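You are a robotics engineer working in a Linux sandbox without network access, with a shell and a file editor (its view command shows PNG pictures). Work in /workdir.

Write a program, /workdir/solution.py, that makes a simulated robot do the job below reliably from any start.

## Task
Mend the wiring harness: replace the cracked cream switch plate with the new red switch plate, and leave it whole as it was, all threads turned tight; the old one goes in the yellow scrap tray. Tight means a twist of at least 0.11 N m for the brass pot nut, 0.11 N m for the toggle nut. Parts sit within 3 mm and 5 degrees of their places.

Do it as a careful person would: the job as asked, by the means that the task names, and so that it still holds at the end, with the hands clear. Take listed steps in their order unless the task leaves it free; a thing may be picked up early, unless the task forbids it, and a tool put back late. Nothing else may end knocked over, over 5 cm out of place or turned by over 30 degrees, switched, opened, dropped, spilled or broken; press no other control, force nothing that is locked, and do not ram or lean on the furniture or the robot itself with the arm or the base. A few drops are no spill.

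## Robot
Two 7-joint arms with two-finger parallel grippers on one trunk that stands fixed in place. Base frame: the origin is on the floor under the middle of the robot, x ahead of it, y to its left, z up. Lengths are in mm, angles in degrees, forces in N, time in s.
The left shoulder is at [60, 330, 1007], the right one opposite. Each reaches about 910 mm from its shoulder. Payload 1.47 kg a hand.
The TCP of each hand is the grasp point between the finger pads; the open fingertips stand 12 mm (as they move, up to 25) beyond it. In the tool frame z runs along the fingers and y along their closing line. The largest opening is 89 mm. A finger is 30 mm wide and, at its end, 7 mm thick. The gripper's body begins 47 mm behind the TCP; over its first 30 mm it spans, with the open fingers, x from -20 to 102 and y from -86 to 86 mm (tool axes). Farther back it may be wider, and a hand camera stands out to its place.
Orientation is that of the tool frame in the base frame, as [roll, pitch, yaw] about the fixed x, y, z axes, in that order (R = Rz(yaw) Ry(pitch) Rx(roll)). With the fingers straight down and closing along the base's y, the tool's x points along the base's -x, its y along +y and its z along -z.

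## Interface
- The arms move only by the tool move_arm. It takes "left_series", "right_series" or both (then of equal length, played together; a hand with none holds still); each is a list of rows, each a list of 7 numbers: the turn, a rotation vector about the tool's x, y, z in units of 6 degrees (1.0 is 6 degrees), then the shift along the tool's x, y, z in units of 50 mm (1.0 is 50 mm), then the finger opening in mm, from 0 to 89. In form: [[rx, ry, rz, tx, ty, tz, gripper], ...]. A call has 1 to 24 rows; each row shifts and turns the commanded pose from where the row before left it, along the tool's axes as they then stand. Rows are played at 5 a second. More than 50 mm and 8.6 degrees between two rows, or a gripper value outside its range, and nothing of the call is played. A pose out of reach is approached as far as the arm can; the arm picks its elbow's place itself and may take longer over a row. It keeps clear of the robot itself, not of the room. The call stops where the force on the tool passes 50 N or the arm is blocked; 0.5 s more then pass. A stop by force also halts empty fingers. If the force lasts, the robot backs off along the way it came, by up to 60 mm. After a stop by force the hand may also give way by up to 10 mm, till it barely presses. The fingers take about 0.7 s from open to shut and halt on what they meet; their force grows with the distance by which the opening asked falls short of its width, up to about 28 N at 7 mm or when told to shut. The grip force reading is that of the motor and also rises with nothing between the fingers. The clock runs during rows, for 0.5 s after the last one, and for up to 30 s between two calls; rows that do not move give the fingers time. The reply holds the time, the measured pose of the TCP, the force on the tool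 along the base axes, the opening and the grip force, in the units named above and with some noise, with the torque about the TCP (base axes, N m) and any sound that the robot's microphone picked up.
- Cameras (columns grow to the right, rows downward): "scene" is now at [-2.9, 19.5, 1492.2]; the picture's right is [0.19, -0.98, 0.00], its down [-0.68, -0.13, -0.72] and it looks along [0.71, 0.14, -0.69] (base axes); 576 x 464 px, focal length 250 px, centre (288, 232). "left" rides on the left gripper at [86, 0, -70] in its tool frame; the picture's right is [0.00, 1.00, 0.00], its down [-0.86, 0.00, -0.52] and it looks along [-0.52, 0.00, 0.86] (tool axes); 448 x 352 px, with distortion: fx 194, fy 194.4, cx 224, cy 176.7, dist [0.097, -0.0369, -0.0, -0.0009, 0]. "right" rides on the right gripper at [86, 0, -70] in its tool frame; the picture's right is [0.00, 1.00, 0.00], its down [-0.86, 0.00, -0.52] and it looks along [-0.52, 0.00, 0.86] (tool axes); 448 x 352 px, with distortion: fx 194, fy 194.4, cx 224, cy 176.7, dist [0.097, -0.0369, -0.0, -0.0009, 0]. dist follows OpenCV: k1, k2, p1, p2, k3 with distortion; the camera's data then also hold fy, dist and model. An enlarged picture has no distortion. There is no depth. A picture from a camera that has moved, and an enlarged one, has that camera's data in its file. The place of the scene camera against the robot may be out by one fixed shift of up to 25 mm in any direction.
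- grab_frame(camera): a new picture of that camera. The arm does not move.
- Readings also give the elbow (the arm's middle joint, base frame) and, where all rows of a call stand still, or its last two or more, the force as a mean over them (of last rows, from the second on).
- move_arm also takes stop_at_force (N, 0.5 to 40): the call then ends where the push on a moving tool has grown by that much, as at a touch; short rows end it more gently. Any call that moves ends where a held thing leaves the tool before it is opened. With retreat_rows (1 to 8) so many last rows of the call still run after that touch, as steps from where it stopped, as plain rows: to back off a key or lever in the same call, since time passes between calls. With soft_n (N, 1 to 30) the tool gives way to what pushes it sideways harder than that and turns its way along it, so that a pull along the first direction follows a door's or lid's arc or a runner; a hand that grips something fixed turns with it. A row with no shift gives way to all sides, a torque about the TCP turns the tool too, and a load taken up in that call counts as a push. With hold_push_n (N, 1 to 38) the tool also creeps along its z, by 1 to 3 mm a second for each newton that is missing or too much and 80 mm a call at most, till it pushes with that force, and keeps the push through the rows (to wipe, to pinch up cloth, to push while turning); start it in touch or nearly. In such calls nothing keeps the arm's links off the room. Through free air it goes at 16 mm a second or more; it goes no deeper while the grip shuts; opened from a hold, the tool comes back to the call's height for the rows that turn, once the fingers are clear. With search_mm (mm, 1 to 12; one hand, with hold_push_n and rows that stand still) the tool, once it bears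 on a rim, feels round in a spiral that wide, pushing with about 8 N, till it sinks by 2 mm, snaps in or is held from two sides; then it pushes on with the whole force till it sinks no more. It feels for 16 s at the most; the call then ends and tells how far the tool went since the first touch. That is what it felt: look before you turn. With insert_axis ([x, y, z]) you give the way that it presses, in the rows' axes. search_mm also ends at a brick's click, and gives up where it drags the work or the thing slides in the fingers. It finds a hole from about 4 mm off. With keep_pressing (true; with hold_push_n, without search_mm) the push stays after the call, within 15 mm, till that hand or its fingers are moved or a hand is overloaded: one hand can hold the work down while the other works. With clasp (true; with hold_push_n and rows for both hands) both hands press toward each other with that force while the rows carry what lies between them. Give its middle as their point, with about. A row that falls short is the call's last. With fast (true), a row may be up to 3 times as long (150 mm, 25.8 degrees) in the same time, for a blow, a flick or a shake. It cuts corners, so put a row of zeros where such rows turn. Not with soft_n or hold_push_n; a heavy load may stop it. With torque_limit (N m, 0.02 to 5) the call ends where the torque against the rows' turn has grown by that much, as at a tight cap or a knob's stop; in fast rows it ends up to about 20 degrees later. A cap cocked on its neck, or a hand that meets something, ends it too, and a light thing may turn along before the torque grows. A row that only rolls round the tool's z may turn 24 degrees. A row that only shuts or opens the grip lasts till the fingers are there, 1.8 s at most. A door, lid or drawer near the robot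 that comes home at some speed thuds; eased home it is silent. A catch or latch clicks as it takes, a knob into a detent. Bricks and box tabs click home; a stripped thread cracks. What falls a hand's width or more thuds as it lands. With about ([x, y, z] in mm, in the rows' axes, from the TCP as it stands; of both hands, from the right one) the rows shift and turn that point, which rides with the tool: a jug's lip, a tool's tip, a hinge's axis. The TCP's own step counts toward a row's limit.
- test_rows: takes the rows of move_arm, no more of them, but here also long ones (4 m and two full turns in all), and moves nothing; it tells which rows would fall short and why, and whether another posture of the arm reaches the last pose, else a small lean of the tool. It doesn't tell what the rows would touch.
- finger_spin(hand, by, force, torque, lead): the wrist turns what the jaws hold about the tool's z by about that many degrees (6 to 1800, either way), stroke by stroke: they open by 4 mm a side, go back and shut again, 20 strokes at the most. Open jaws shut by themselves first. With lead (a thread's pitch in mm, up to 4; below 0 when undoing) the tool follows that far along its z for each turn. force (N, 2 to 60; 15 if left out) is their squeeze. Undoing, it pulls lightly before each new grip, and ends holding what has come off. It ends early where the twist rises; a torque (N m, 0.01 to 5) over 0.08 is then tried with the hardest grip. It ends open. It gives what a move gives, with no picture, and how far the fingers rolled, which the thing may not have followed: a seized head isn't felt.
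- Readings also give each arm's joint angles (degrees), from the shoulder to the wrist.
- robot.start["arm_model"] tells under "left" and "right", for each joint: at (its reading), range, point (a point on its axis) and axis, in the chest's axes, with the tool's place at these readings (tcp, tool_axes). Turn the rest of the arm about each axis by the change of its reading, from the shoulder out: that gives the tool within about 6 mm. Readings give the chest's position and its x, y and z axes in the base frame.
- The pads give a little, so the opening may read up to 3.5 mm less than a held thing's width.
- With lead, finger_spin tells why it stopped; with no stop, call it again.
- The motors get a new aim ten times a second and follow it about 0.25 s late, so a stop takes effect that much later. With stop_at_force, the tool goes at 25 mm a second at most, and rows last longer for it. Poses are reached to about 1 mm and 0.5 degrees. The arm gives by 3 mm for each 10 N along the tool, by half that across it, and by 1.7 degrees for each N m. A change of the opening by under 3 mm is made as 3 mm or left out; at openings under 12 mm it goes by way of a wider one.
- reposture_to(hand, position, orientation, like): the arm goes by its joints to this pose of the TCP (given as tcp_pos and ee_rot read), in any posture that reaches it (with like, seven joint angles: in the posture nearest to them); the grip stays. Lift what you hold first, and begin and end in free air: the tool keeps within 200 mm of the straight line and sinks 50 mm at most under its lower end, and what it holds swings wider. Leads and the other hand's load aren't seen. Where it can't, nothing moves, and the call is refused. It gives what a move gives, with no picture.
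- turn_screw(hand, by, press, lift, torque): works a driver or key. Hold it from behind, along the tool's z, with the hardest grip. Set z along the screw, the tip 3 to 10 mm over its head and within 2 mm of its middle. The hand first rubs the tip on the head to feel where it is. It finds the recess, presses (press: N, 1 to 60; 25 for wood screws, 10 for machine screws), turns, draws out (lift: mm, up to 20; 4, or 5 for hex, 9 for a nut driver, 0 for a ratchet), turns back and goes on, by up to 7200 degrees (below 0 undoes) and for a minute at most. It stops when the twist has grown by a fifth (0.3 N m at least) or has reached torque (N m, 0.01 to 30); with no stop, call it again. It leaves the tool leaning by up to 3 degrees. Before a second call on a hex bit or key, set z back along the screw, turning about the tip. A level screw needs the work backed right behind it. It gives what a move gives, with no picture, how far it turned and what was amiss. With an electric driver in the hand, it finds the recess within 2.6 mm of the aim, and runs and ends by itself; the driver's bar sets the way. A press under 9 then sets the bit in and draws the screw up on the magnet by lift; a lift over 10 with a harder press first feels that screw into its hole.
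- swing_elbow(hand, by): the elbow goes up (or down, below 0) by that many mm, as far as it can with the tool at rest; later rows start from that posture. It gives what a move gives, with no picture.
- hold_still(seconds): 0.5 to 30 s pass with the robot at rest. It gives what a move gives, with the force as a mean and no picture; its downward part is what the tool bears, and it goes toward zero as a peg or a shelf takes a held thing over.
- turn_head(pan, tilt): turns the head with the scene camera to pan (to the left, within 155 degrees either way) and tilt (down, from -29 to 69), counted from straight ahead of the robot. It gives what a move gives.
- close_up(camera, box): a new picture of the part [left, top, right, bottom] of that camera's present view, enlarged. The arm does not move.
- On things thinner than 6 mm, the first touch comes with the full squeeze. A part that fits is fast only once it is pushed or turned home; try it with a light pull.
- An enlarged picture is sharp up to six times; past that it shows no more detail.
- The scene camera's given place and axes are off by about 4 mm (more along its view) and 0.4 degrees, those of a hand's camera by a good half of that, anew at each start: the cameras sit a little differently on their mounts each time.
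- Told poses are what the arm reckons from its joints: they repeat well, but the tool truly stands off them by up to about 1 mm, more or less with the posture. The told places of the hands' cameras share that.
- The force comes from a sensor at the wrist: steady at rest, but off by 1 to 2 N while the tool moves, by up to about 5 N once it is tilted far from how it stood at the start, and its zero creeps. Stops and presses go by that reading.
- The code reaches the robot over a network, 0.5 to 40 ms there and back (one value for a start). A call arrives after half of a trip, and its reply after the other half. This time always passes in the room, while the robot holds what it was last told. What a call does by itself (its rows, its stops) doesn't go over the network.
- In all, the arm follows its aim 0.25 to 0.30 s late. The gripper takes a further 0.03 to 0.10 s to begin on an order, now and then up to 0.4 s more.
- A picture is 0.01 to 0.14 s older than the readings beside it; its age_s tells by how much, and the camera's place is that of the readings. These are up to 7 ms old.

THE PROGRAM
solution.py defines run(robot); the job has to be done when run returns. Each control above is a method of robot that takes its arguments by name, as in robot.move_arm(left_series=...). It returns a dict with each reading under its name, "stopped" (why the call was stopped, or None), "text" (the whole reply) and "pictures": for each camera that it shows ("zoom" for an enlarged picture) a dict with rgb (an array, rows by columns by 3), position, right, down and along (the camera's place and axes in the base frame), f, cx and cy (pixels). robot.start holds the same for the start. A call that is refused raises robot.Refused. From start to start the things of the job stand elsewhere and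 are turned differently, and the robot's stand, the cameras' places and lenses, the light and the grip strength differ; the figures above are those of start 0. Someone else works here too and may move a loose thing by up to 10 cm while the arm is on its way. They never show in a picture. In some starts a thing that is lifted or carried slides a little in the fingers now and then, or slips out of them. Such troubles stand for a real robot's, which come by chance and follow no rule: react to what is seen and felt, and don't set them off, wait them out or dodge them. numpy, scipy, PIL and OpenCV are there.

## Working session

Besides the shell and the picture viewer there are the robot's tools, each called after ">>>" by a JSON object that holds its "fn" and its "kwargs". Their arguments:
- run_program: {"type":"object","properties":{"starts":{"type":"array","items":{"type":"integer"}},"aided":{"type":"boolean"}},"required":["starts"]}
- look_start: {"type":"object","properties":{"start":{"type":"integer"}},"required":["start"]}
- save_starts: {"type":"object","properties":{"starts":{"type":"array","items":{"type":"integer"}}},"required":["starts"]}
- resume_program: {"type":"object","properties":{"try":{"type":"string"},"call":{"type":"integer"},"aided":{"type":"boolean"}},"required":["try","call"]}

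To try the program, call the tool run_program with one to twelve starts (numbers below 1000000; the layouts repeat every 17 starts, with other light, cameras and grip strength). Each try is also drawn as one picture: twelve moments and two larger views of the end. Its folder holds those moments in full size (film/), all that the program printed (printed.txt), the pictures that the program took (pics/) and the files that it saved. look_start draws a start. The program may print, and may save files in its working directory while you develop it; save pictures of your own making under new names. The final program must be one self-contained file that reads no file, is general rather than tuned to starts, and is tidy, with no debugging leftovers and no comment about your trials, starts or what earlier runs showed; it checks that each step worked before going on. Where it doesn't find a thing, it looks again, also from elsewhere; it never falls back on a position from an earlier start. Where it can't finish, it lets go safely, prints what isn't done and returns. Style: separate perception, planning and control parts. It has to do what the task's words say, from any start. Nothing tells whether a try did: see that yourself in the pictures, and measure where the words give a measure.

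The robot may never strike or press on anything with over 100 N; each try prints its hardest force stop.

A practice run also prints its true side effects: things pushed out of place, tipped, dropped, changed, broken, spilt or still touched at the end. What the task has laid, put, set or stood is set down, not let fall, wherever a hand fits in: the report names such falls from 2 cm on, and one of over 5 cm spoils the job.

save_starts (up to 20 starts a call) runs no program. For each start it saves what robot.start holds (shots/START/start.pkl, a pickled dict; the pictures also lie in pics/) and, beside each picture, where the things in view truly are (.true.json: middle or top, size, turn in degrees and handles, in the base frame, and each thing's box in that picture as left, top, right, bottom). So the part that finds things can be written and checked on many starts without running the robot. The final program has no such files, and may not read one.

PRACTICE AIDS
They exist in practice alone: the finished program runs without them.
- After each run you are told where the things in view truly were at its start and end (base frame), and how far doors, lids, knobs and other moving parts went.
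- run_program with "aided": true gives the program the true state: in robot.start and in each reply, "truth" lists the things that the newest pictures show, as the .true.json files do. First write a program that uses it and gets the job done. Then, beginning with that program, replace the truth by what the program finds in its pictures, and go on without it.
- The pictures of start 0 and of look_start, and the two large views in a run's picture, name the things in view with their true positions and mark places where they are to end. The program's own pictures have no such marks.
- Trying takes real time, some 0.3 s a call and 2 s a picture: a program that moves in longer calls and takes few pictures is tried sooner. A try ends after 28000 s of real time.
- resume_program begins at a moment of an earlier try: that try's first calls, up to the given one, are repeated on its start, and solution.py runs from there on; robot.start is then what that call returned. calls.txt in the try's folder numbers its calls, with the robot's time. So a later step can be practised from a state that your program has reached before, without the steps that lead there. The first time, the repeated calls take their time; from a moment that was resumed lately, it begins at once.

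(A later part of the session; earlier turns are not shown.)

```bash
cd /workdir; cat src/40_plan.py; cat src/22_things.py
```

```text
# ======================================================================================================
# Planning: where things are, and which arm takes them how
# ======================================================================================================

HOVER = 63.0        # of the TCP over the fitted plate: the fingertips then pass over the knobs
HEADING = {"right": -90.0, "left": 90.0}
FAR_LEAN = 25.0                             # of the tool, for a part beyond its upright reach
TIP_OVER_FROM, TIP_OVER_TO = -20.0, 45.0    # its lean in taking a toppled part and in setting it down


@dataclass(eq=False)
class Part:
    """A small part of the harness."""
    kind: Kind
    post: Post
    fitted: bool = True
    pose: Pose = None       # where it was last seen while it is off its post
    tumbled: bool = False   # it has fallen since, and may lie at any tilt
    blocked: list = field(default_factory=list)     # the tool's poses in which it could not be taken there

    @property
    def name(self):
        return self.kind.name

    @property
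    def shape(self):
        return self.kind.shape

    @property
    def width(self):
        return self.kind.width

    @property
    def opening(self):
        """Of the fingers that go for it. On the holder they have to come down within the narrow plate."""
        return self.width + (6.0 if self.fitted and self.kind is WASHER else 10.0)

    @property
    def foot(self):
        return self.kind.foot(self.pose)

    @property
    def upright(self):
        return self.pose.tilt < 10.0

    @property
    def toppled(self):
        """It would not fall upright if it were set down as it is."""
        return self.pose.tilt > (65.0 if self.kind.two_faced else 35.0)


@dataclass(eq=False)
class Plate:
    name: str
    fitted: bool
    pose: Pose = None
    tumbled: bool = False
    blocked: list = field(default_factory=list)
    shape = PLATE + HOLES
    width = PLATE_WIDTH


class Layout:
    """What is known of the things on the bench."""

    def __init__(self):
        pots = (END_POT, MIDDLE_POT)
        self.knobs = [Part(KNOB, post) for post in pots]
        self.nuts = [Part(POT_NUT, post) for post in pots] + [Part(TOGGLE_NUT, TOGGLE)]
        self.washers = [Part(WASHER, post) for post in pots]
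        self.parts = self.knobs + self.nuts + self.washers
        self.old_plate, self.new_plate = Plate("old plate", True), Plate("new plate", False)
        self.holder = self.tray = self.rest = self.board = None
        self.spots = self.room = None       # points of the bench, and how far it is bare round each
        self.covered = None                 # which of them lie under an unknown thing

    @property
    def bench(self):
        return self.holder.pos[2] - PLATE_HEIGHT if self.holder else BENCH_HEIGHT

    @property
    def hover(self):
        return self.bench + PLATE_HEIGHT + HOVER

    @property
    def holder_outline(self):
        return BASE + PLATE if self.old_plate.fitted or self.new_plate.fitted else BASE

    @property
    def pegs(self):
        return PEGS.placed(self.board) if self.board else Shape()

    def kinds_on(self, post):
        return [part.kind for part in self.parts if part.post is post and part.fitted]

    def posts_shape(self):
        return sum((post.shape(self.kinds_on(post)) for post in POSTS), Shape())

    def things(self, but=None):
        """The shape of all known things as they stand."""
        shape = (self.holder_outline + HARNESS + self.posts_shape()).placed(self.holder)
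        shape += TRAY_WALLS.placed(self.tray) + REST.placed(self.rest)
        if self.board:
            shape += (BOARD + PEGS).placed(self.board)
        for thing in self.parts + [self.old_plate, self.new_plate]:
            if thing is not but and not thing.fitted:
                shape += thing.shape.placed(thing.pose)
        return shape

    def mark_of(self, post):
        """What shows where a post's axis is, however far its nut is turned down."""
        kinds = self.kinds_on(post)
        if KNOB not in kinds and any(kind.pitch for kind in kinds):
            return ((WASHER.body if WASHER in kinds else Shape()) + post.stem).placed(post.frame)
        return post.shape(kinds)

    def seat(self, part):
        return self.holder.place([part.post.x, 0.0, part.kind.seat])

    def thread_start(self, part):
        return self.holder.place([part.post.x, 0.0, part.post.thread_top])

    def lying_level(self, plate_pose):
        """A plate's pose if it lies flat on whatever is at about its height."""
        tops = self.bench + np.array([PLATE_THICKNESS, TRAY_FLOOR + PLATE_THICKNESS, REST_HEIGHT, PLATE_HEIGHT])
        return Pose(at(plate_pose.pos, tops[np.abs(tops - plate_pose.pos[2]).argmin()]), yawed(plate_pose.yaw))

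    def in_tray(self, plate):
        return np.all(np.abs(self.tray.local(plate.pose.place(PLATE.corners))) < [104.0, 42.0, 16.0])

    def along_holder(self, side):
        """The tool's axes for work on the holder: the camera looks along it, toward the arm's own side."""
        return downward(HEADING[side] + wrap(self.holder.yaw - HEADING[side], 180.0))

    def across_holder(self, side):
        """The direction across the holder that leads toward an arm's shoulder."""
        across = self.holder.axes[:, 1]
        return across * np.sign(across @ (SHOULDERS[side] - self.holder.pos))

    def margin(self, side, position):
        return reach_margin(side, at(position, self.hover), downward(0.0))

    def side_for(self, *positions):
        """The arm that reaches the first position and, if it can be, the next; the right one by choice."""
        return max(("right", "left"), key=lambda side: [min(self.margin(side, p), 5.0) for p in positions])

    def distances(self, position):
        return np.linalg.norm((self.spots - position)[:, :2], axis=1)

    def rule_out(self, position, radius):
        self.room = np.minimum(self.room, np.maximum(self.distances(position) - radius, 0.0))

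    def loose_parts(self, but):
        return [part for part in self.parts if part is not but and not part.fitted]

    def may_lie_at(self, part, position):
        """Tells whether what looks like a part at a position is neither inside the bench nor another part."""
        for other in self.parts:
            place = self.seat(other) if other.fitted else other.foot
            apart = np.linalg.norm((position - place)[:2])
            if other is not part and apart < 11.0 and position[2] < place[2] + other.kind.height - 2.0:
                return False
        return position[2] > self.bench - 6.0

    def meets_other_part(self, part, line):
        """Tells whether a line of sight runs through the middle of another part."""
        poses = [(other.kind, Pose(self.seat(other)) if other.fitted else other.pose) for other in self.parts
                 if other is not part]
        return any(np.linalg.norm(line - kind.middle(pose), axis=1).min() < 6.0 for kind, pose in poses)

    def places_in_line(self, view, point):
        """Where the middle of a loose part can be if it shows at a point: low, or else on the holder."""
        places = np.array([view.at_height(point, self.bench + height) for height in np.arange(1.0, 68.0, 2.0)])
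        over_holder = np.all(np.abs(self.holder.local(places)[:, :2]) < [90.0, 28.0], axis=1)
        return places[over_holder | (places[:, 2] < self.bench + 28.0)]

    def free_spot(self, side, thing):
        """A roomy spot of bare bench within reach, near the holder and clear of the loose parts."""
        merit = 20 * np.minimum(self.room, 35) + 6 * np.minimum(self.room, 80)
        merit -= self.distances(self.holder.pos) + 0.3 * self.distances(SHOULDERS[side])
        later_side = self.side_for(self.seat(thing)) if thing in self.parts else side
        radius = np.linalg.norm(thing.shape.corners[:, :2], axis=1).max()
        usable = (self.room > radius + 2.0) & ((self.spots - self.tray.pos) @ (self.tray.pos - self.holder.pos) < 0)
        for other in self.loose_parts(but=thing):
            usable &= self.distances(other.pose.pos) > radius + 40.0
        spots = (at(spot, self.bench) for spot in self.spots[usable][np.argsort(-merit[usable])]
                 if min(self.margin(side, spot), self.margin(later_side, spot)) > 15.0)
        best, most_room = None, -np.inf
        for spot in itertools.islice(spots, 0, 600, 4):
            room = self.room_round(thing, spot, self.tools_round(side, thing, spot, 0.0)).max(initial=-20.0)
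            if room > most_room:
                best, most_room = spot, room
            if room > 4.5:
                break
        if best is None:
            raise Fault(f"there is no room for the {thing.name}")
        return best

    def room_round(self, part, foot, tools):
        """How much room the closing fingers and the camera have in each pose, among what rises above a foot."""
        unknown = self.spots[self.covered] * [1, 1, 0] + (self.bench + 5) * UP
        points = np.vstack([self.things(but=part).roofs(), unknown])
        away, rise = np.linalg.norm((points - foot)[:, :2], axis=1), points[:, 2] - foot[2]
        points = points[(rise > 2.0) & (away < np.minimum(50.0 + rise, 120.0))]
        local = np.array([tool.local(points) for tool in tools]).reshape(len(tools), len(points), 3)
        gripper = gripper_shape(part.width + 10.0) + gripper_shape(part.width) + CAMERA_HOUSING
        return gripper.gaps(local).min(axis=1, initial=6.0)

    def tools_round(self, side, part, foot, lean, offset=0.0, axis=UP):
        """The poses with the fingertips down round a part that the arm reaches, at headings all round."""
        tilt = math.degrees(math.acos(np.clip(axis[2], -1.0, 1.0)))
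        first = bearing(axis) if 10.0 < tilt < 170.0 else self.holder.yaw
        depth = 0.6 * part.kind.middle_height(tilt) if isinstance(part, Part) else 0.0
        headings = first + np.arange(0.0, 360.0, 15.0)
        tools = [tool_round(foot, part.width + 10.0, heading, lean, offset, depth) for heading in headings]
        return [tool for tool in tools if ease_of(side, tool, tool.pos[2] + 25.0) > 0.0]

    @staticmethod
    def best_tool(side, part, tools, room, merits):
        """The best of these poses: roomy, plain, and unlike any that has failed."""
        if not tools:
            raise Fault(f"the {side} hand does not reach the place of the {part.name}")
        merits = np.where(room > 1.5, room / 2 + merits, 3 * room - 6.0 + np.minimum(merits, 0.0))
        for k, tool in enumerate(tools):
            merits[k] -= abs(wrap(heading_of(tool.axes) - HEADING[side])) / 90
            merits[k] -= 4 * sum(likeness(tool, other) for other in part.blocked)
        return tools[merits.argmax()]

    def way_down(self, side, thing, spot, lean):
        """The tool's axes for setting a thing down."""
        tools = self.tools_round(side, thing, spot, lean)
        return self.best_tool(side, thing, tools, self.room_round(thing, spot, tools), 0.0).axes

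    def way_round(self, side, part):
        """The tool's pose for taking a loose part by its sides; a toppled one, by choice, ready to be tipped up."""
        axis, tools, merits = part.pose.axes[:, 2], [], []
        grips = [(0.0, offset, -abs(offset) / 4) for offset in (0.0, -6.0, 6.0, -12.0, 12.0)]
        for lean, offset, merit in grips + [(FAR_LEAN, 0.0, -7.0), (TIP_OVER_FROM, 0.0, 6.0)]:
            for tool in self.tools_round(side, part, part.foot, lean, offset, axis):
                tips_up = part.toppled and (part.pose.tilt > 170.0 or tool.axes[:, 0] @ at(axis, 0.0) > 0.0)
                askew = abs(axis @ tool.axes[:, 1])
                if lean >= 0 or tips_up and askew < 0.2:
                    tools.append(tool)
                    merits.append(merit - 25.0 * askew * (1.15 - askew))
        on_low_edge = np.minimum(self.room_round(part, part.kind.middle(part.pose) - 1.2 * UP, tools), 1.0)
        room = np.maximum(self.room_round(part, part.foot, tools), on_low_edge)
        return self.best_tool(side, part, tools, room, merits)

    def view_headings(self, side, position):
        """Two headings at which a hand's camera sees a position with the holder behind it."""
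        along = np.clip(self.holder.local(position)[0], -70.0, 70.0)
        inward = bearing(self.holder.place([along, 0.0, 0.0]) - position)
        headings = inward + np.array([-40.0, 40.0, -110.0, 110.0])
        return [heading for heading in headings if abs(wrist_roll(side, position, heading)) < 150.0][:2]


def tool_round(foot, opening, heading, lean, offset, depth):
    """The tool's pose with the fingertips down at a foot. Leaning ones cross its axis at a depth above the foot."""
    axes = downward(heading, lean)
    tip = foot + offset * axes[:, 0]
    if lean:
        tip = tip + depth * UP + (math.copysign(15.0, lean) - depth / axes[2, 0]) * axes[:, 0]
    return Pose(tip - tip_length(opening) * axes[:, 2], axes)


def likeness(tool, other):
    """How much two poses of the tool cover the same ground, from zero to one."""
    turned = wrap(heading_of(tool.axes) - heading_of(other.axes), 180.0)
    return math.exp(-(turned / 45.0) ** 2 - (np.linalg.norm((tool.pos - other.pos)[:2]) / 14.0) ** 2)


def plate_grip(end, lean, depth=6.0):
    """A plate's pose in the tool frame when the pads take the middles of its long edges."""
    axes, tip = downward(end, lean), -(depth + PLATE_THICKNESS / 2) * UP
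    if lean:
        slope = math.tan(math.radians(lean))
        ahead = (min(depth / slope, 30.0 * math.cos(math.radians(lean))) - depth * slope) / 2
        tip = tip + ahead * yawed(end)[:, 0] + 15.0 * axes[:, 0]
    return Pose(tip - tip_length(PLATE_WIDTH) * axes[:, 2], axes).inverse()


def plate_tool(pose, grip):
    """The tool's pose for taking a plate. Of one that leans on something, it goes for the lower edge and leans less."""
    roll = math.degrees(math.asin(pose.axes[2, 1]))
    less = roll - np.clip(roll, -10.0, 10.0)
    frame = pose.nudged([0.0, 0.0, 0.0, -less, 0.0, 0.0]).raised(-PLATE_WIDTH / 2 * abs(math.sin(math.radians(less))))
    return frame.carrying(grip.inverse())


def ease_of(side, tool, hover):
    """How easily an arm takes a tool pose and the one above it: below zero it cannot."""
    margin = min(reach_margin(side, at(tool.pos, z), tool.axes) for z in (tool.pos[2], hover + 12.0))
    return min(margin - 6.0, 150.0 - abs(wrist_roll(side, tool.pos, heading_of(tool.axes))))


def choose_plate_grip(source, targets, hover, side_in_use):
    """The arm and the grip that reach a plate and one of its targets, with as little lean as will do."""
    options = []
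    for side, end, lean in itertools.product(SHOULDERS, (0.0, 180.0), (0.0, 15.0, 30.0, 45.0)):
        grip = plate_grip(end, lean)
        ease = lambda pose: ease_of(side, plate_tool(pose, grip), hover)
        worst = min(ease(source), max(map(ease, targets)))
        options.append((10 * min(worst, 8.0) - lean + 20.0 * (side == side_in_use), side, grip))
    return max(options, key=lambda option: option[0])[1:]


# ======================================================================================================
# Perception: the things of the job
# ======================================================================================================

BENCH_HEIGHT = 900.0        # the first guess; the hands measure it


@dataclass(eq=False)
class Kind:
    """A kind of small round part. Its frame lies in the middle of its underside."""
    name: str
    body: Shape
    face: Shape             # the sharp rims of its ends, which show better than its mirroring sides
    width: float
    height: float
    seat: float             # of its underside over the plate
    pitch: float = 0.0      # of its thread
    two_faced: bool = True  # it is the same either way up

    @property
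    def shape(self):
        return self.body + self.face

    def middle_height(self, tilt):
        """How high its middle is over what it rests on."""
        return (self.height * abs(math.cos(math.radians(tilt))) + self.width * math.sin(math.radians(tilt))) / 2

    def poses_about(self, middle):
        """A choice of all its poses with the middle at a point."""
        poses = []
        for tilt in (0, 30, 60, 90) if self.two_faced else (0, 45, 90, 135, 180):
            count = max(1, round(20 * math.sin(math.radians(tilt))))
            span = 180.0 if self.two_faced and tilt == 90 else 360.0
            for axes in (tipped(span * k / count, tilt) for k in range(count)):
                poses.append(Pose(middle - self.height / 2 * axes[:, 2], axes))
        return poses

    def middle(self, pose):
        return pose.place(self.height / 2 * UP)

    def foot(self, pose):
        """The point under its middle on what it rests on."""
        return self.middle(pose) - self.middle_height(pose.tilt) * UP

    def end_for_end(self, pose):
        return pose.nudged([0.0, 0.0, self.body.corners[:, 2].max(), 0.0, 180.0, 0.0])


def ring(name, width, height, radii, sunk, seat, pitch=0.0):
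    """A bevelled ring, from the radii of its bore, its top and its side."""
    bore, top, side = radii
    body = lathed((top, 0.0), (side, 0.5), (side, height - 0.5), (top, height))
    face = rim(circle(top, height)) + rim(circle(bore, height - sunk))
    return Kind(name, body, face + face.placed(Pose(height * UP, tipped(0.0, 180.0))), width, height, seat, pitch)


WASHER = ring("washer", 26.0, 4.0, (5.41, 12.42, 12.9), sunk=0.0, seat=0.0)
POT_NUT = ring("brass pot nut", 17.0, 5.0, (4.64, 8.04, 8.3), sunk=0.5, seat=4.0, pitch=0.8)
TOGGLE_NUT = ring("toggle nut", 20.2, 6.0, (5.89, 9.55, 9.8), sunk=0.5, seat=0.0, pitch=1.0)
KNOB = Kind("knob", lathed((9.3, 0.0), (9.3, 14.6), (8.0, 16.3)),
            rim(circle(8.0, 16.3)) + rim(circle(9.3, 0.0)[::-1]) + rim(circle(3.2, 0.0)[::-1]),
            19.0, 18.0, seat=11.0, two_faced=False)

# The holder's frame lies in the middle of the plate's top, with x toward the toggle switch.
PLATE_LENGTH, PLATE_WIDTH, PLATE_THICKNESS, PLATE_HEIGHT = 170.0, 38.0, 2.0, 44.0
PLATE = slab(PLATE_LENGTH, PLATE_WIDTH, 19.0, -PLATE_THICKNESS, 0.0)
BASE = slab(200.0, 84.0, 5.0, -PLATE_HEIGHT, -36.0)     # up to its bevel
HARNESS = slab(197.0, 81.0, 3.0, -36.0, -34.0) + slab(150.0, 30.0, 1.0, -34.0, -PLATE_THICKNESS)
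SHAFT = lathed((3.0, 9.0), (3.0, 20.9)) + lathed((3.0, 20.9), (2.3, 22.0)) + rim(circle(2.3, 22.0))
LEVER = lathed((2.6, 13.5), (4.0, 22.8), (2.5, 26.0))
TRAY_FLOOR, REST_HEIGHT = 4.0, 17.0
TRAY = slab(208.0, 84.0, 8.0, 0.0, 24.0) + rim(rounded_rectangle(202.0, 78.0, 6.0, 24.0))
TRAY_WALLS = Shape([(box(*sides, (0.0, 24.0)), True) for sign in (-1, 1) for sides in (
    ((-104, 104), (39 * sign, 42 * sign)), ((101 * sign, 104 * sign), (-42, 42)))])
REST = slab(190.0, 96.0, 4.0, 0.0, 7.0) + Shape([(box((x - 4, x + 4), (-48, 48), (7, 15)), True) for x in (-28, 28)])
REST_OFFSET = 26.0      # of its middle from that of the new plate, away from the holder
BOARD_HEIGHT, PEG_HEIGHT = 8.0, 12.0
BOARD = slab(204.0, 92.0, 4.0, -BOARD_HEIGHT, 0.0)
PEG_PLACES = ((-76.5, -24, 6.2), (-76.5, 24, 6.2), (-25.5, -24, 6.2), (-25.5, 24, 6.2), (25.5, 24, 7.2))
PEGS = sum((lathed((radius, 0.0), (radius, 6.0), (radius - 2.1, PEG_HEIGHT)).placed(Pose(at((x, y), 0.0)))
            for x, y, radius in PEG_PLACES), Shape())


@dataclass(eq=False)
class Post:
    """A threaded bushing on the holder, with the shaft or lever that stands out of it."""
    x: float
    radius: float
    thread_top: float
    stem: Shape
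    top: float

    @property
    def frame(self):
        return Pose(np.array([self.x, 0.0, 0.0]))

    def shape(self, kinds):
        """How the post looks with these kinds of parts on it, in the holder's frame."""
        shape, covered = Shape(), 0.0
        for kind in sorted(kinds, key=lambda kind: kind.seat):
            shape += kind.shape.placed(Pose(kind.seat * UP))
            covered = kind.seat + kind.height
        if covered < self.thread_top:
            shape += lathed((self.radius, covered), (self.radius, self.thread_top - 0.2))
        return (shape + self.stem if covered < self.top else shape).placed(self.frame)


END_POT, MIDDLE_POT = Post(-54.0, 4.75, 9.0, SHAFT, 22.0), Post(0.0, 4.75, 9.0, SHAFT, 22.0)
TOGGLE = Post(56.0, 5.85, 6.0, LEVER, 26.0)
POSTS = (END_POT, MIDDLE_POT, TOGGLE)
HOLES = sum((rim(circle(post.radius + 0.1, 0.0, post.x)) for post in POSTS), Shape())


def gripper_shape(opening):
    """The fingers with their links and the near face of the gripper's body, in the tool frame."""
    tip, inner = tip_length(opening), opening / 2
    layers = [(box((-20, 50), (-86, 86), (-47, -48)), True)]
    for side in (np.array([1, 1, 1]), np.array([1, -1, 1])):
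        end = box((-15.5, 15.5), (inner - 0.6, inner + 8), (tip + 0.5, tip - 25))
        link = np.vstack([box((-15.5, 15.5), (inner, inner + 22), (tip - 20,)), box((-20, 20), (inner, 70), (-47,))])
        layers += [(end * side, True), (link * side, True)]
    return Shape(layers)


CAMERA_HOUSING = Shape([(box((0, 102), (-35, 35), (-47, -77)), True)])
```

```bash
cd /workdir; cat dev/f2.sh dev/hook.py dev/hook2.py dev/ed.py; ls runs/050_start0 | head -20; wc -l runs/050_start*/log.txt; grep -n PRINT runs/050_start0/log.txt | head -40
```

```text
#!/bin/bash
awk -v a=$2 -v b=$3 '/^[0-9]+ /{n=$1} n>=a&&n<=b' /workdir/runs/$1/log.txt | sed 's/j7 \S* //; s/stop_at_force/saf/; s/ t[0-9]* / /' | cut -c1-${4:-170}

import builtins,time,pickle,os
np.set_printoptions(precision=2,suppress=True,linewidth=200)
_log=open('log.txt','w')
def log(*a): builtins.print(*a,file=_log,flush=True)
def short(r,names=('knob','nut','washer','switch plate','holder','tray','rest','peg')):
    return ' '.join('%s%s/%d/%d'%(t['name'].split()[-2][:3]+t['name'].split()[-1][:3],[int(v) for v in t['centre']],t.get('yaw',0),t.get('tilt',0)) for t in r.get('truth',[]) if any(n in t['name'] for n in names) and 'centre' in t).replace(', ',',')
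class Spy:
    def __init__(s,robot):
        s._r=robot;s.start=robot.start;s.Refused=robot.Refused;s.n=0;s.seen=set();s.last=robot.start;s.truth=robot.start.get('truth');s.side='right';s.k=0
    def __getattr__(s,name):
        f=getattr(s._r,name)
        def call(**kw):
            r=f(**kw);s.n+=1
            if 'truth' in r:s.truth=r['truth']
            if 'clock' in r:
                s.last=r
                h=kw.get('hand') or ('left' if 'left_series' in kw else 'right')
                o={k:v for k,v in kw.items() if 'series' not in k and k not in('hand','position','orientation','like','insert_axis')}
                n=len(kw.get(h+'_series',[]))
                log('%d %s%s %s t%.0f'%(s.n,h[0],n or ' '+name,o or '',r['clock']),r[h+'_tcp_pos'],r[h+'_ee_rot'],'j7',r[h+'_joint angles'][6],'F',r[h+'_force'],'Tz',r[h+'_wrist_torque'][2],'op',r[h+'_opening'],r[h+'_finger_force'])
                for ln in r['text'].split('\n'):
                    if not ln.startswith(('clock','left_','right_','chest','head pan','left joints','right joints')): log('     >>',ln[:150].replace('the force on the tool changed by as much as was asked','touch').split('; the commanded')[0])
            for c,p in r.get('pictures',{}).items():
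                s.k+=1
                h=kw.get('camera','scene')
                L=s.last
                pickle.dump(dict(p,camera=h,truth=r.get('truth'),call=s.n,**({'tcp':L[h+'_tcp_pos'],'rpy':L[h+'_ee_rot'],'op':L[h+'_opening']} if h!='scene' else {})),open('p%04d.pkl'%s.n,'wb'))
                log('%d pic %s'%(s.n,h))
            now=set(short(r).split())
            if now-s.seen: log('     TRUTH',' '.join(sorted(now-s.seen)))
            s.seen=now|{x for x in s.seen if x[:6] not in {y[:6] for y in now}} if now else s.seen
            return r
        return call
def thing(robot,name): return [t for t in robot.truth if t['name']==name]
def snap(a,P,width):
    d=a.axes.T@(np.array(P)-a.pos)-[86,0,-70];z=d@[-.515,0,.857]
    u,v=224+194*d[1]/z,176.7+194*(d@[-.857,0,-.515])/z
    w=min(448,max(75,width*194/z));h=w*352/448
    u=min(max(u,w/2),448-w/2);v=min(max(v,h/2),352-h/2)
    return a.robot.close_up(camera=a.side,box=[u-w/2,v-h/2,u+w/2,v+h/2])
def guarded(f):
    def run(robot):
        import traceback
        try: return f(Spy(robot))
        except Exception as e:
            log(traceback.format_exc()); builtins.print('EXC',repr(e)[:200],traceback.extract_tb(e.__traceback__)[1].lineno)
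    return run

# ---- dev instrumentation ----
def _wrap_vision():
    g=globals();depth=[0]
    def inst(name):
        f=g[name]
        def w(view,*a,**k):
            depth[0]+=1
            try: m=f(view,*a,**k)
            finally: depth[0]-=1
            if depth[0]==0:
                p=m.pose;tv=turn_vector(p.axes@yawed(-p.yaw)) if name!='held_pose' else turn_vector(downward(0)@p.axes)
                log('  SEE',sys._getframe(1).f_code.co_name,name,p.pos,'yaw %.1f'%p.yaw,tv,'q%.2f'%m.quality)
                sh=a[0]+a[1] if name=='find_oblong' else a[0]
                P=view.tool.carrying(p) if name=='held_pose' else p
                if not hasattr(view,'im'): view.im=np.ascontiguousarray(view.rgb[...,::-1].astype(np.uint8))
                _,px,_=view.edge_lines(sh,P,5)
                for q,s in zip(px,view.shows(px)):
                    if np.abs(q).max()<2000: cv2.circle(view.im,(int(q[0]*16),int(q[1]*16)),8,(0,255,0) if s else (255,0,255),-1,cv2.LINE_AA,4)
                view.txt=getattr(view,'txt',0)+1
                cv2.putText(view.im,'%d %s q%.2f'%(SPY[0].n,sys._getframe(1).f_code.co_name,m.quality),(3,14*view.txt),0,0.45,(0,255,255),1)
                cv2.imwrite('v%04d.jpg'%SPY[0].n,view.im)
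                pickle.dump(dict(eye=(view.eye.pos,view.eye.axes),tool=(view.tool.pos,view.tool.axes) if hasattr(view,'tool') else None,free=np.packbits(view.free)),open('e%04d.pkl'%SPY[0].n,'wb'))
            return m
        g[name]=w
    for n in ('search','find_oblong','held_pose'): inst(n)
import sys
SPY=[None]
_wrap_vision()
_lp=locate_part
def locate_part(views,kind,line,last):
    m=_lp(views,kind,line,last);foot=line[0];mid=m.pose.place(kind.height/2*UP)
    log('  LOC',SPY[0].n,kind.name,mid,'tilt %.0f dir %.0f q%.2f'%(m.pose.tilt,bearing(m.pose.axes[:,2]),m.quality))
    ims=[]
    for v in views:
        im=np.ascontiguousarray(v.rgb[...,::-1].astype(np.uint8))
        for q in v.edge_lines(kind.shape,m.pose,5)[1]: cv2.circle(im,(int(q[0]*16),int(q[1]*16)),8,(0,255,0),-1,cv2.LINE_AA,4)
        ims.append(im)
    im=np.hstack(ims);cv2.putText(im,'%d q%.2f t%.0f'%(SPY[0].n,m.quality,m.pose.tilt),(3,14),0,0.5,(0,255,255),1);cv2.imwrite('l%04d.jpg'%SPY[0].n,im)
    pickle.dump(dict(views=[dict(rgb=v.rgb.astype(np.uint8),eye=(v.eye.pos,v.eye.axes),f=v.focal,c=v.centre,free=np.packbits(v.free)) for v in views],kind=kind.name,foot=foot,line=line,last=last,truth=SPY[0].truth),open('l%04d.pkl'%SPY[0].n,'wb'))
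    return m
_la=look_alikes
def look_alikes(view,shape,poses,reach,step,**k):
    t=time.time();ms=_la(view,shape,poses,reach,step,**k)
    log('  ALIKE',SPY[0].n,'%.0fs'%(time.time()-t),' '.join('%s/%d/%.2f'%(m.pose.pos.astype(int),m.pose.tilt,m.quality) for m in ms[:6]))
    pickle.dump(dict(eye=(view.eye.pos,view.eye.axes),tool=None,free=np.packbits(view.free),mid=poses[0].pos),open('e%04d.pkl'%SPY[0].n,'wb'))
    return ms
_print=print
def print(*a):
    e=sys.exc_info()[1]
    if e is not None and not isinstance(e,Fault): import traceback;log(traceback.format_exc())
    log('PRINT',SPY[0].n,*a);_print(SPY[0].n,*a)
_attempt=Job.attempt
def attempt(self,name,step,args):
    log('STEP',SPY[0].n,name);return _attempt(self,name,step,args)
Job.attempt=attempt
_run=run
@guarded
def run(robot):
    SPY[0]=robot
    _run(robot);_print('clock',robot.last['clock'])
def sub(f,a,b,cnt=1):
    f='/workdir/src/'+f.replace('src/','');s=open(f).read()
    assert s.count(a)>=1,(f,a[:60])
    open(f,'w').write(s.replace(a,b,cnt))
def between(f,a,b,new):
    f='/workdir/src/'+f.replace('src/','');s=open(f).read();i=s.index(a);j=s.index(b,i) if b else len(s)
    open(f,'w').write(s[:i]+new+s[j:])
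calls.txt
e0006.pkl
e0009.pkl
e0011.pkl
e0013.pkl
e0017.pkl
e0021.pkl
e0023.pkl
e0038.pkl
e0054.pkl
e0058.pkl
e0070.pkl
e0086.pkl
e0090.pkl
e0146.pkl
e0164.pkl
e0168.pkl
e0225.pkl
e0247.pkl
e0262.pkl
   435 runs/050_start0/log.txt
  1515 runs/050_start1/log.txt
  1636 runs/050_start10/log.txt
   485 runs/050_start13/log.txt
  1069 runs/050_start2/log.txt
  1415 runs/050_start4/log.txt
   533 runs/050_start6/log.txt
  1024 runs/050_start9/log.txt
  8112 total
53:PRINT 32 take off a knob: (up 3)
105:PRINT 66 take off a knob: (up 21)
212:PRINT 140 take off a brass pot nut: (up 5)
324:PRINT 219 take off a brass pot nut: (up 11)
341:PRINT 231 take off a brass pot nut: it is caught
352:PRINT 236 take off a brass pot nut: something is in the way
362:PRINT 240 take off a brass pot nut: something is in the way
368:PRINT 242 take off a brass pot nut: it slipped out of the fingers
429:PRINT 288 take off a brass pot nut: the brass pot nut is not to be found
435:PRINT 292 Not done: take off a brass pot nut; take off a toggle nut; take off a washer; take off a w
```

```bash
cd /workdir; dev/f2.sh 050_start0 210 243 200; echo ------; dev/f2.sh 050_start0 136 165 200
```

```text
210 r10  [588.2, -9.8, 973.6] [179.9, 0.1, -81.4] F [0.4, -0.1, 0.2] Tz 0.0 op 24.8 0.1
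     TRUTH drewas[589,-10,946]/-91/0
211 r2  [588.3, -9.7, 973.4] [179.9, 0.1, -81.3] F [0.3, 0.0, 0.1] Tz 0.0 op 24.8 0.1
212 r reposture_to  [588.5, -9.8, 974.5] [179.9, 0.1, -81.3] F [0.2, 0.4, 0.3] Tz 0.0 op 24.8 0.0
213 r1  [588.9, -9.5, 974.7] [-179.9, 0.1, -81.3] F [2.0, 0.8, 0.2] Tz 0.01 op 15.5 27.3
214 r10  [589.4, -10.7, 975.3] [-179.9, 0.1, 144.1] F [2.6, -1.5, 0.0] Tz 0.01 op 15.5 27.8
     TRUTH potnut[589,-10,956]/-13/0
215 r4 {'saf': 3.0} [588.6, -9.2, 978.4] [-179.9, -0.1, 143.8] F [0.9, -0.6, -0.3] Tz 0.0 op 15.5 27.7
     TRUTH potnut[588,-9,959]/-14/0
216 r1  [588.5, -9.4, 974.8] [-179.8, -0.1, 143.8] F [0.3, -0.4, 0.2] Tz 0.02 op 15.5 28.1
     TRUTH potnut[589,-10,956]/-14/1 tognut[589,46,947]/-90/0
217 r4  [588.5, -9.1, 987.1] [-179.9, -0.1, 143.8] F [0.1, 0.0, -0.3] Tz 0.0 op 15.5 27.7
     TRUTH potnut[589,-9,968]/-14/1
218 r1  [588.6, -9.1, 987.0] [-179.9, -0.1, 143.8] F [0.1, 0.0, -0.2] Tz 0.01 op 20.9 0.1
     TRUTH potnut[589,-10,956]/-14/0
219 r1  [588.6, -9.9, 987.1] [-179.9, -0.1, 143.8] F [0.7, 1.0, -0.2] Tz 0.02 op 6.1 27.8
PRINT 219 take off a brass pot nut: (up 11)
220 r1  [588.6, -9.9, 987.1] [-179.9, -0.1, 143.8] F [0.4, 1.0, -0.1] Tz 0.02 op 6.1 27.6
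221 r1  [588.6, -10.0, 987.2] [-179.9, -0.1, 143.8] F [0.1, -0.1, -0.1] Tz 0.01 op 14.0 0.1
222 r3  [588.8, -9.4, 1007.8] [-179.9, -0.1, 143.8] F [0.1, 0.4, -0.2] Tz 0.01 op 14.0 0.1
223 r2  [588.9, -9.6, 1007.5] [-179.9, -0.1, 143.8] F [0.3, 0.4, -0.1] Tz 0.0 op 14.0 0.1
224 r8  [588.5, -20.1, 1007.0] [-179.8, -0.2, 90.0] F [0.0, 0.4, 0.0] Tz 0.0 op 88.9 0.1
225 pic right
  SEE sight_part_on_post search [588.43  -9.74 952.92] yaw 0.0 [ 0.82  0.28 -0.  ] q0.81
226 r2  [588.7, -9.8, 1007.0] [-179.8, 0.3, 90.1] F [0.1, -0.1, 0.2] Tz 0.0 op 26.3 0.0
227 r reposture_to  [588.6, -9.8, 1007.0] [-179.8, 0.2, 90.1] F [0.1, -0.1, 0.1] Tz 0.0 op 26.3 0.0
228 r9 {'saf': 3.0} [588.6, -9.7, 980.9] [-179.8, 0.3, 90.1] F [-0.1, 0.3, 0.2] Tz 0.02 op 26.3 0.2
229 r7 {'saf': 2.0} [588.6, -9.5, 973.3] [-179.8, 0.3, 90.1] F [0.1, 0.3, 0.0] Tz 0.01 op 26.3 0.1
230 r1  [589.1, -9.9, 974.2] [-179.9, -0.2, 90.0] F [1.7, 0.1, 0.1] Tz 0.0 op 15.5 27.9
     TRUTH drewas[588,-10,946]/-91/0 potnut[589,-10,956]/-22/0
231 r6 {'saf': 8.0} [588.3, -10.1, 974.3] [-179.7, -0.1, 90.1] F [-1.3, -1.2, 0.6] Tz 0.01 op 15.5 27.8
     >> stopped in row 5 (right hand): touch
     TRUTH drewas[587,-64,946]/-90/0 drewas[588,-11,946]/-91/0 harhol[588,-11,935]/-91/0 potnut[588,-11,956]/-22/0 swipla[588,-11,943]/-91/0 tognut[589,45,947]/-91/0
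PRINT 231 take off a brass pot nut: it is caught
232 r1  [588.3, -10.1, 974.3] [-179.7, -0.2, 90.1] F [-1.3, -1.5, 0.2] Tz 0.01 op 15.5 27.8
233 r3  [588.9, -9.7, 1004.3] [-179.6, 0.1, 90.1] F [0.2, 0.3, -15.3] Tz 0.0 op 15.5 28.0
     TRUTH drewas[588,-10,975]/-91/0 drewas[588,-64,976]/-90/0 harhol[589,-10,964]/-90/0 potnut[589,-10,985]/-22/0 swipla[589,-10,972]/-90/0 tognut[589,46,976]/-90/0
234 r2  [588.4, -9.4, 1007.3] [-179.6, 0.1, 90.1] F [0.3, 0.2, -15.4] Tz 0.0 op 15.5 28.1
     TRUTH drewas[588,-10,979]/-90/0 drewas[588,-64,978]/-90/0 harhol[588,-10,967]/-90/0 potnut[588,-10,988]/-22/0 swipla[588,-10,975]/-90/0 tognut[589,46,980]/-90/0
235 r11  [600.3, -374.1, 1007.4] [-179.6, -0.1, 90.1] F [-0.1, 0.3, -14.9] Tz 0.03 op 15.5 27.7
     TRUTH drewas[600,-375,978]/-90/1 drewas[600,-428,979]/-90/1 harhol[601,-375,967]/-90/1 potnut[600,-374,988]/-21/1 swipla[601,-375,975]/-90/1 tognut[600,-319,979]/-90/1
236 r12 {'saf': 5.0} [600.9, -373.2, 991.2] [-179.7, -0.1, 90.2] F [0.7, 0.6, -14.4] Tz 0.0 op 15.5 28.0
     >> stopped in row 6 (right hand): touch
     TRUTH domkno[601,-325,909]/-89/1 drewas[600,-373,962]/-90/3 drewas[600,-427,959]/-90/3 harhol[601,-373,951]/-90/3 potnut[601,-374,971]/-22/3 swipla[601,-373,959]/-90/3 tognut[601,-318,966]/-90/3
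PRINT 236 take off a brass pot nut: something is in the way
237 r1  [600.4, -374.0, 991.3] [-179.7, -0.1, 90.1] F [0.3, 0.4, -14.5] Tz -0.02 op 15.5 27.7
     TRUTH domkno[601,-325,909]/-89/0 drewas[600,-374,962]/-90/3 drewas[600,-428,960]/-90/3 harhol[600,-374,951]/-90/3 potnut[600,-375,972]/-21/3 swipla[600,-374,959]/-90/3 tognut[600,-318,966]/-90/3
238 r2  [600.4, -374.3, 1006.6] [-179.7, 0.0, 90.1] F [0.0, 0.4, -15.2] Tz 0.0 op 15.5 28.0
     TRUTH drewas[600,-375,978]/-90/2 drewas[600,-428,976]/-90/2 harhol[600,-374,966]/-90/2 potnut[600,-375,987]/-22/2 swipla[600,-374,974]/-90/2 tognut[600,-319,980]/-90/2
239 r2  [600.0, -374.7, 1006.5] [-179.6, 0.0, 90.1] F [0.2, 0.3, -15.3] Tz 0.01 op 15.5 27.5
     TRUTH drewas[599,-375,977]/-90/2 drewas[599,-429,976]/-90/2 harhol[600,-375,966]/-90/2 swipla[600,-375,974]/-90/2
240 r12 {'saf': 5.0} [599.7, -375.4, 990.3] [-179.7, -0.1, 90.1] F [0.1, -0.4, -13.6] Tz 0.0 op 15.5 27.9
     >> stopped in row 6 (right hand): touch
     TRUTH domkno[601,-324,909]/-89/0 drewas[599,-375,961]/-89/5 drewas[601,-429,956]/-88/5 harhol[600,-374,949]/-88/5 potnut[600,-376,970]/-22/5 swipla[600,-375,957]/-88/5 tognut[598,-319,966]/-88/5
PRINT 240 take off a brass pot nut: something is in the way
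241 r1  [600.2, -374.9, 990.8] [-179.7, 0.0, 90.1] F [-0.4, -1.0, -13.2] Tz 0.02 op 15.5 27.8
     TRUTH drewas[600,-375,961]/-89/4 drewas[601,-428,957]/-88/4 harhol[600,-374,950]/-88/4 potnut[600,-375,970]/-22/4 swipla[600,-374,958]/-88/4 tognut[598,-319,966]/-88/4
242 r2  [601.0, -375.0, 1010.6] [179.7, 0.0, 90.1] F [-0.2, 0.3, 0.3] Tz 0.01 op 0.0 22.8
     >> stopped in row 2 (right hand): the held thing left the tool
     TRUTH drewas[600,-381,958]/-89/7 drewas[602,-435,952]/-89/7 harhol[600,-379,947]/-88/7 potnut[600,-382,967]/-22/7 swipla[600,-380,955]/-88/7 tognut[599,-325,966]/-88/7
PRINT 242 take off a brass pot nut: it slipped out of the fingers
243 r1  [600.8, -375.0, 1009.5] [179.8, 0.0, 90.1] F [-0.1, 0.3, 0.0] Tz 0.01 op 0.0 22.6
------
136 r1  [588.6, -64.1, 975.3] [-179.8, 0.1, 139.2] F [0.5, 0.3, 0.2] Tz 0.0 op 15.5 27.9
     TRUTH potnut[589,-64,956]/-19/0
137 r2  [588.6, -64.2, 981.8] [-179.8, 0.1, 139.2] F [-0.1, 0.2, -0.3] Tz 0.0 op 15.5 27.4
     TRUTH potnut[589,-64,963]/-19/0
138 r1  [588.8, -64.1, 982.1] [-179.8, 0.1, 139.2] F [0.1, 0.3, -0.2] Tz 0.0 op 20.9 0.0
     TRUTH potnut[589,-64,956]/-17/0
139 r1  [589.0, -64.0, 982.9] [-179.8, 0.1, 139.2] F [0.3, 0.5, -0.2] Tz 0.0 op 20.9 0.0
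140 r1  [588.8, -64.7, 983.7] [-179.8, 0.1, 139.2] F [-0.6, -0.8, 1.5] Tz -0.01 op 6.1 27.5
     TRUTH potnut[589,-64,956]/-18/0
PRINT 140 take off a brass pot nut: (up 5)
141 r1  [588.8, -64.7, 983.7] [-179.8, 0.1, 139.2] F [-0.5, -1.1, 1.8] Tz -0.02 op 6.1 27.4
142 r1  [588.5, -63.8, 983.4] [-179.8, 0.1, 139.2] F [0.2, 0.6, 0.0] Tz 0.0 op 14.0 0.1
143 r3  [589.2, -64.2, 1006.4] [-179.8, 0.1, 139.2] F [0.0, 0.3, -0.2] Tz 0.0 op 14.0 0.1
144 r2  [589.2, -64.4, 1006.2] [-179.8, 0.1, 139.2] F [-0.2, 0.2, -0.2] Tz 0.0 op 14.0 0.0
145 r8  [588.6, -74.6, 1006.6] [180.0, 0.1, 90.0] F [0.1, 0.5, 0.3] Tz 0.0 op 88.9 0.1
146 pic right
  SEE sight_part_on_post search [588.21 -63.77 953.07] yaw 0.0 [ 1.12  0.4  -0.  ] q0.81
147 r3  [588.1, -63.9, 1006.6] [-180.0, 0.1, 105.3] F [0.2, -0.1, 0.2] Tz 0.01 op 26.3 0.0
148 r reposture_to  [588.1, -64.0, 1006.7] [-180.0, 0.1, 105.2] F [0.0, 0.2, 0.1] Tz 0.01 op 26.3 0.0
149 r9 {'saf': 3.0} [588.1, -64.0, 980.5] [-180.0, 0.1, 105.2] F [0.3, 0.3, 0.1] Tz 0.0 op 26.3 0.0
150 r7 {'saf': 2.0} [588.2, -63.6, 974.0] [-180.0, 0.1, 105.2] F [-0.2, 0.3, 0.2] Tz 0.0 op 26.3 0.1
151 r1  [588.3, -63.6, 973.9] [179.9, 0.0, 105.2] F [0.5, 0.5, 0.1] Tz -0.01 op 16.6 28.0
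     TRUTH potnut[589,-64,956]/-17/0
152 r6 {'saf': 8.0} [588.4, -63.6, 985.9] [-180.0, 0.1, 105.2] F [-0.1, 0.2, -0.3] Tz 0.0 op 16.6 28.4
     TRUTH potnut[588,-64,968]/-17/0
153 r4 {'saf': 8.0} [588.0, -63.9, 1003.7] [-180.0, 0.1, 105.2] F [-0.2, 0.5, -0.1] Tz -0.01 op 16.6 28.0
     TRUTH potnut[588,-65,986]/-17/0
154 r1  [588.2, -63.8, 1006.6] [-180.0, 0.1, 105.2] F [-0.1, 0.2, 0.1] Tz 0.0 op 16.6 27.9
     TRUTH potnut[588,-65,988]/-17/0
155 r2  [588.2, -63.9, 1006.3] [-180.0, 0.1, 105.2] F [0.0, 0.3, 0.0] Tz 0.0 op 16.6 27.9
156 r9  [702.4, -323.9, 1006.4] [180.0, 0.0, 90.0] F [0.2, 0.3, 0.0] Tz 0.01 op 16.6 28.4
     TRUTH potnut[702,-325,988]/-32/0
157 r12 {'saf': 5.0} [702.4, -323.9, 948.9] [180.0, -0.1, 90.0] F [-0.1, 0.1, 0.3] Tz 0.0 op 16.6 28.1
     TRUTH potnut[703,-325,931]/-32/0
158 r7 {'saf': 3.0} [702.8, -323.9, 929.9] [180.0, -0.1, 90.0] F [-0.4, 0.0, 0.3] Tz 0.01 op 16.6 27.8
     TRUTH potnut[703,-325,912]/-32/0
159 r15 {'saf': 2.0} [702.9, -324.0, 925.3] [180.0, 0.0, 90.0] F [0.1, 0.2, 0.7] Tz 0.01 op 16.6 28.2
     >> stopped in row 7 (right hand): touch
     TRUTH potnut[703,-325,907]/-32/0
160 r1  [702.9, -324.0, 925.3] [180.0, 0.0, 90.0] F [0.2, 0.5, 0.5] Tz 0.01 op 16.6 28.3
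161 r1  [702.9, -324.0, 925.2] [180.0, -0.1, 90.0] F [0.0, 0.6, 0.3] Tz 0.01 op 26.3 0.0
     TRUTH potnut[703,-325,902]/-21/0
162 r3  [702.6, -324.0, 955.7] [180.0, -0.1, 90.0] F [-0.2, 0.2, -0.2] Tz 0.01 op 26.3 0.0
163 r2  [702.5, -324.0, 960.1] [180.0, 0.0, 90.0] F [0.0, 0.2, -0.1] Tz 0.0 op 26.3 0.0
164 pic right
  SEE sight_part search [ 702.27 -323.98  899.81] yaw 0.0 [0. 0. 0.] q0.97
STEP 164 take off a brass pot nut
165 r3  [702.6, -323.8, 989.4] [-179.9, -0.1, 90.0] F [0.0, 0.2, -0.1] Tz 0.0 op 26.3 0.0
```

```bash
cd /workdir; dev/f2.sh 050_start9 606 662 200
```

```text
606 r1  [640.2, -75.2, 1006.7] [-179.8, -0.1, 90.2] F [0.3, -0.1, -0.2] Tz 0.0 op 0.0 21.5
PRINT 606 put back a brass pot nut: (beside)
607 r1  [640.2, -75.2, 1006.7] [-179.8, -0.1, 90.2] F [0.3, -0.1, -0.4] Tz 0.0 op 0.0 21.9
608 r1  [640.2, -75.2, 1006.7] [-179.8, -0.1, 90.2] F [0.5, -0.3, -0.3] Tz 0.0 op 8.0 0.0
609 r2  [640.2, -75.3, 1006.7] [-179.8, -0.1, 90.2] F [0.5, 0.0, -0.3] Tz 0.0 op 88.4 0.1
610 pic right
  SEE sight_part_on_post search [636.46 -65.33 947.48] yaw -0.0 [ 1.91 -0.65  0.01] q0.24
611 r3  [639.1, -130.0, 1032.4] [-179.9, -0.1, 90.2] F [0.4, -0.6, -0.4] Tz 0.0 op 88.4 0.1
612 pic right
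  ALIKE 612 8s [587 -72 936]/29/0.97 [ 646 -129  903]/29/0.96 [638 -70 903]/29/0.67 [655 -51 936]/29/0.47 [714 -33 903]/29/0.46 [695 -23 937]/59/0.45
613 r24  [645.1, -125.5, 1010.0] [-180.0, -0.2, -98.3] F [0.3, -0.4, 0.2] Tz 0.0 op 88.4 0.1
614 r4  [645.9, -125.0, 1007.0] [180.0, -0.2, -121.6] F [0.5, -0.2, 0.0] Tz 0.0 op 88.4 0.1
615 pic right
616 r12  [646.0, -124.8, 1007.3] [-179.9, 0.0, -41.4] F [0.2, -0.1, 0.0] Tz 0.0 op 88.4 0.0
617 pic right
  LOC 617 brass pot nut [ 646.35 -128.84  902.02] tilt 1 dir -86 q0.94
618 r18  [646.5, -129.0, 1007.4] [179.9, -0.1, 90.4] F [0.4, -0.3, -0.1] Tz 0.0 op 27.2 0.1
619 r10 {'saf': 5.0} [646.4, -128.8, 961.5] [179.9, -0.1, 90.3] F [0.2, -0.4, 0.1] Tz 0.0 op 27.2 0.1
620 r2  [646.5, -128.6, 962.0] [179.9, -0.1, 90.3] F [0.2, -0.5, 0.1] Tz 0.0 op 27.2 0.0
621 r reposture_to  [646.4, -128.8, 960.9] [179.9, -0.1, 90.3] F [0.3, -0.4, -0.1] Tz 0.0 op 27.2 0.0
622 r12 {'saf': 3.0} [646.4, -128.9, 932.5] [179.9, -0.1, 90.3] F [-0.4, -0.2, 0.5] Tz 0.0 op 27.6 0.2
     >> stopped in row 12 (right hand): touch
PRINT 622 put back a brass pot nut: the fingers do not get down round the brass pot nut
623 r1  [646.4, -129.0, 932.4] [179.9, -0.1, 90.3] F [-0.1, 0.1, 0.0] Tz 0.0 op 35.6 0.0
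624 r3  [645.5, -129.3, 962.6] [179.9, -0.1, 90.3] F [0.0, -0.6, -0.5] Tz 0.0 op 35.6 0.2
625 r3  [646.0, -128.9, 1006.7] [179.9, -0.1, 90.3] F [0.4, -0.5, 0.2] Tz 0.0 op 35.6 0.1
626 r2  [646.0, -128.8, 1006.9] [179.9, -0.1, 90.3] F [0.2, -0.5, 0.0] Tz 0.0 op 26.4 0.1
627 pic right
  SEE sight_part search [ 646.17 -128.23  900.71] yaw 0.0 [0. 0. 0.] q0.98
628 r9 {'saf': 5.0} [646.6, -128.7, 963.1] [179.9, -0.1, 90.3] F [0.1, -0.4, 0.1] Tz 0.0 op 26.4 0.0
629 r2  [646.5, -128.6, 963.3] [179.9, -0.1, 90.3] F [0.3, -0.6, 0.0] Tz 0.01 op 26.4 0.0
630 r reposture_to  [646.3, -128.6, 962.2] [179.9, -0.1, 90.3] F [0.4, -0.4, 0.1] Tz 0.01 op 26.4 0.1
631 r12 {'saf': 3.0} [646.4, -128.6, 932.6] [180.0, -0.1, 90.3] F [0.1, -0.6, 0.5] Tz 0.0 op 26.4 0.6
     >> stopped in row 12 (right hand): touch
PRINT 631 put back a brass pot nut: the fingers do not get down round the brass pot nut
632 r1  [646.4, -128.6, 932.5] [180.0, -0.1, 90.3] F [0.4, -0.5, -0.2] Tz 0.0 op 34.4 0.1
633 r3  [645.8, -127.6, 963.3] [179.9, -0.1, 90.3] F [0.3, -0.3, -0.5] Tz -0.01 op 34.4 0.0
634 r3  [645.9, -127.9, 1007.3] [180.0, -0.1, 90.3] F [0.2, -0.3, 0.2] Tz 0.0 op 34.4 0.1
635 r2  [645.9, -128.1, 1007.0] [180.0, -0.1, 90.3] F [0.2, -0.3, -0.3] Tz 0.0 op 26.4 0.1
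636 pic right
  SEE sight_part search [ 646.17 -128.24  900.7 ] yaw 0.0 [0. 0. 0.] q0.98
637 r9 {'saf': 5.0} [646.1, -128.8, 962.0] [180.0, 0.0, 90.3] F [0.6, -0.3, -0.2] Tz 0.0 op 26.4 0.0
638 r2  [645.9, -128.9, 962.6] [180.0, -0.1, 90.3] F [0.5, -0.4, 0.0] Tz 0.0 op 26.4 0.0
639 r reposture_to  [645.9, -128.9, 962.5] [180.0, -0.1, 90.3] F [0.5, -0.2, -0.2] Tz 0.0 op 26.4 0.1
640 r12 {'saf': 3.0} [645.7, -128.7, 932.7] [-179.9, 0.0, 90.3] F [0.1, -0.3, 0.4] Tz 0.0 op 26.4 0.2
     >> stopped in row 12 (right hand): touch
PRINT 640 put back a brass pot nut: the fingers do not get down round the brass pot nut
641 r1  [645.7, -128.7, 932.6] [-179.9, 0.0, 90.3] F [0.4, -0.2, -0.2] Tz 0.0 op 34.4 0.0
642 r3  [646.0, -127.8, 962.3] [180.0, 0.0, 90.3] F [0.4, -0.5, -0.4] Tz 0.0 op 34.4 0.0
643 r3  [645.8, -128.2, 1006.6] [180.0, 0.0, 90.3] F [0.3, -0.3, -0.2] Tz 0.0 op 34.4 0.0
644 r2  [645.8, -128.3, 1006.5] [180.0, 0.0, 90.3] F [0.3, -0.5, -0.1] Tz 0.0 op 26.4 0.0
645 pic right
  SEE sight_part search [ 646.19 -128.24  900.71] yaw 0.0 [0. 0. 0.] q0.98
646 r9 {'saf': 5.0} [646.8, -128.2, 962.4] [180.0, 0.0, 90.3] F [0.3, -0.3, 0.1] Tz 0.0 op 26.4 0.0
647 r2  [646.7, -128.1, 962.7] [180.0, 0.0, 90.3] F [0.4, -0.4, -0.2] Tz 0.01 op 26.4 0.0
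648 r reposture_to  [646.7, -128.1, 962.6] [180.0, 0.0, 90.3] F [0.2, -0.4, -0.1] Tz 0.01 op 26.4 0.0
649 r12 {'saf': 3.0} [646.7, -128.0, 932.5] [-179.9, 0.0, 90.3] F [0.3, -0.4, 0.4] Tz 0.0 op 26.4 0.0
     >> stopped in row 12 (right hand): touch
PRINT 649 put back a brass pot nut: the fingers do not get down round the brass pot nut
650 r1  [646.7, -128.0, 932.4] [-179.9, 0.0, 90.3] F [0.3, -0.2, -0.1] Tz 0.0 op 34.4 0.1
651 r3  [646.0, -128.4, 963.3] [180.0, 0.0, 90.3] F [0.5, -0.5, -0.6] Tz 0.0 op 34.4 0.1
652 r3  [646.2, -128.5, 1007.1] [180.0, 0.0, 90.3] F [-0.3, -0.6, -0.4] Tz 0.0 op 34.4 0.0
653 r2  [646.2, -128.6, 1006.9] [-179.9, 0.0, 90.3] F [-0.2, -0.5, -0.6] Tz 0.0 op 26.4 0.1
654 pic right
  SEE sight_part search [ 646.2  -128.24  900.72] yaw 0.0 [0. 0. 0.] q0.98
655 r9 {'saf': 5.0} [645.8, -128.0, 963.0] [-179.9, 0.0, 90.2] F [0.2, -0.1, 0.2] Tz 0.01 op 26.4 0.1
656 r2  [645.7, -128.0, 963.3] [180.0, 0.0, 90.3] F [0.3, -0.2, -0.1] Tz 0.01 op 26.4 0.1
657 r reposture_to  [645.7, -128.0, 963.2] [-179.9, 0.0, 90.3] F [0.2, -0.2, 0.0] Tz 0.01 op 26.4 0.1
658 r12 {'saf': 3.0} [646.3, -128.3, 932.6] [-179.9, 0.0, 90.3] F [0.2, -0.5, -0.1] Tz 0.0 op 26.4 0.1
     >> stopped in row 12 (right hand): touch
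PRINT 658 put back a brass pot nut: the fingers do not get down round the brass pot nut
STEP 658 withdraw
659 r1  [646.2, -128.3, 932.6] [-179.9, 0.0, 90.3] F [0.6, -0.6, -0.3] Tz 0.0 op 34.4 0.0
660 r3  [645.7, -128.9, 962.9] [180.0, 0.0, 90.3] F [0.3, -0.6, 0.6] Tz 0.01 op 34.4 0.1
661 r3  [645.5, -128.5, 1007.1] [180.0, 0.0, 90.3] F [0.0, -0.7, -0.1] Tz 0.0 op 34.4 0.0
662 r4  [636.7, -131.8, 1100.3] [180.0, 0.0, 90.3] F [0.3, -0.3, -0.2] Tz 0.0 op 34.4 0.1
```

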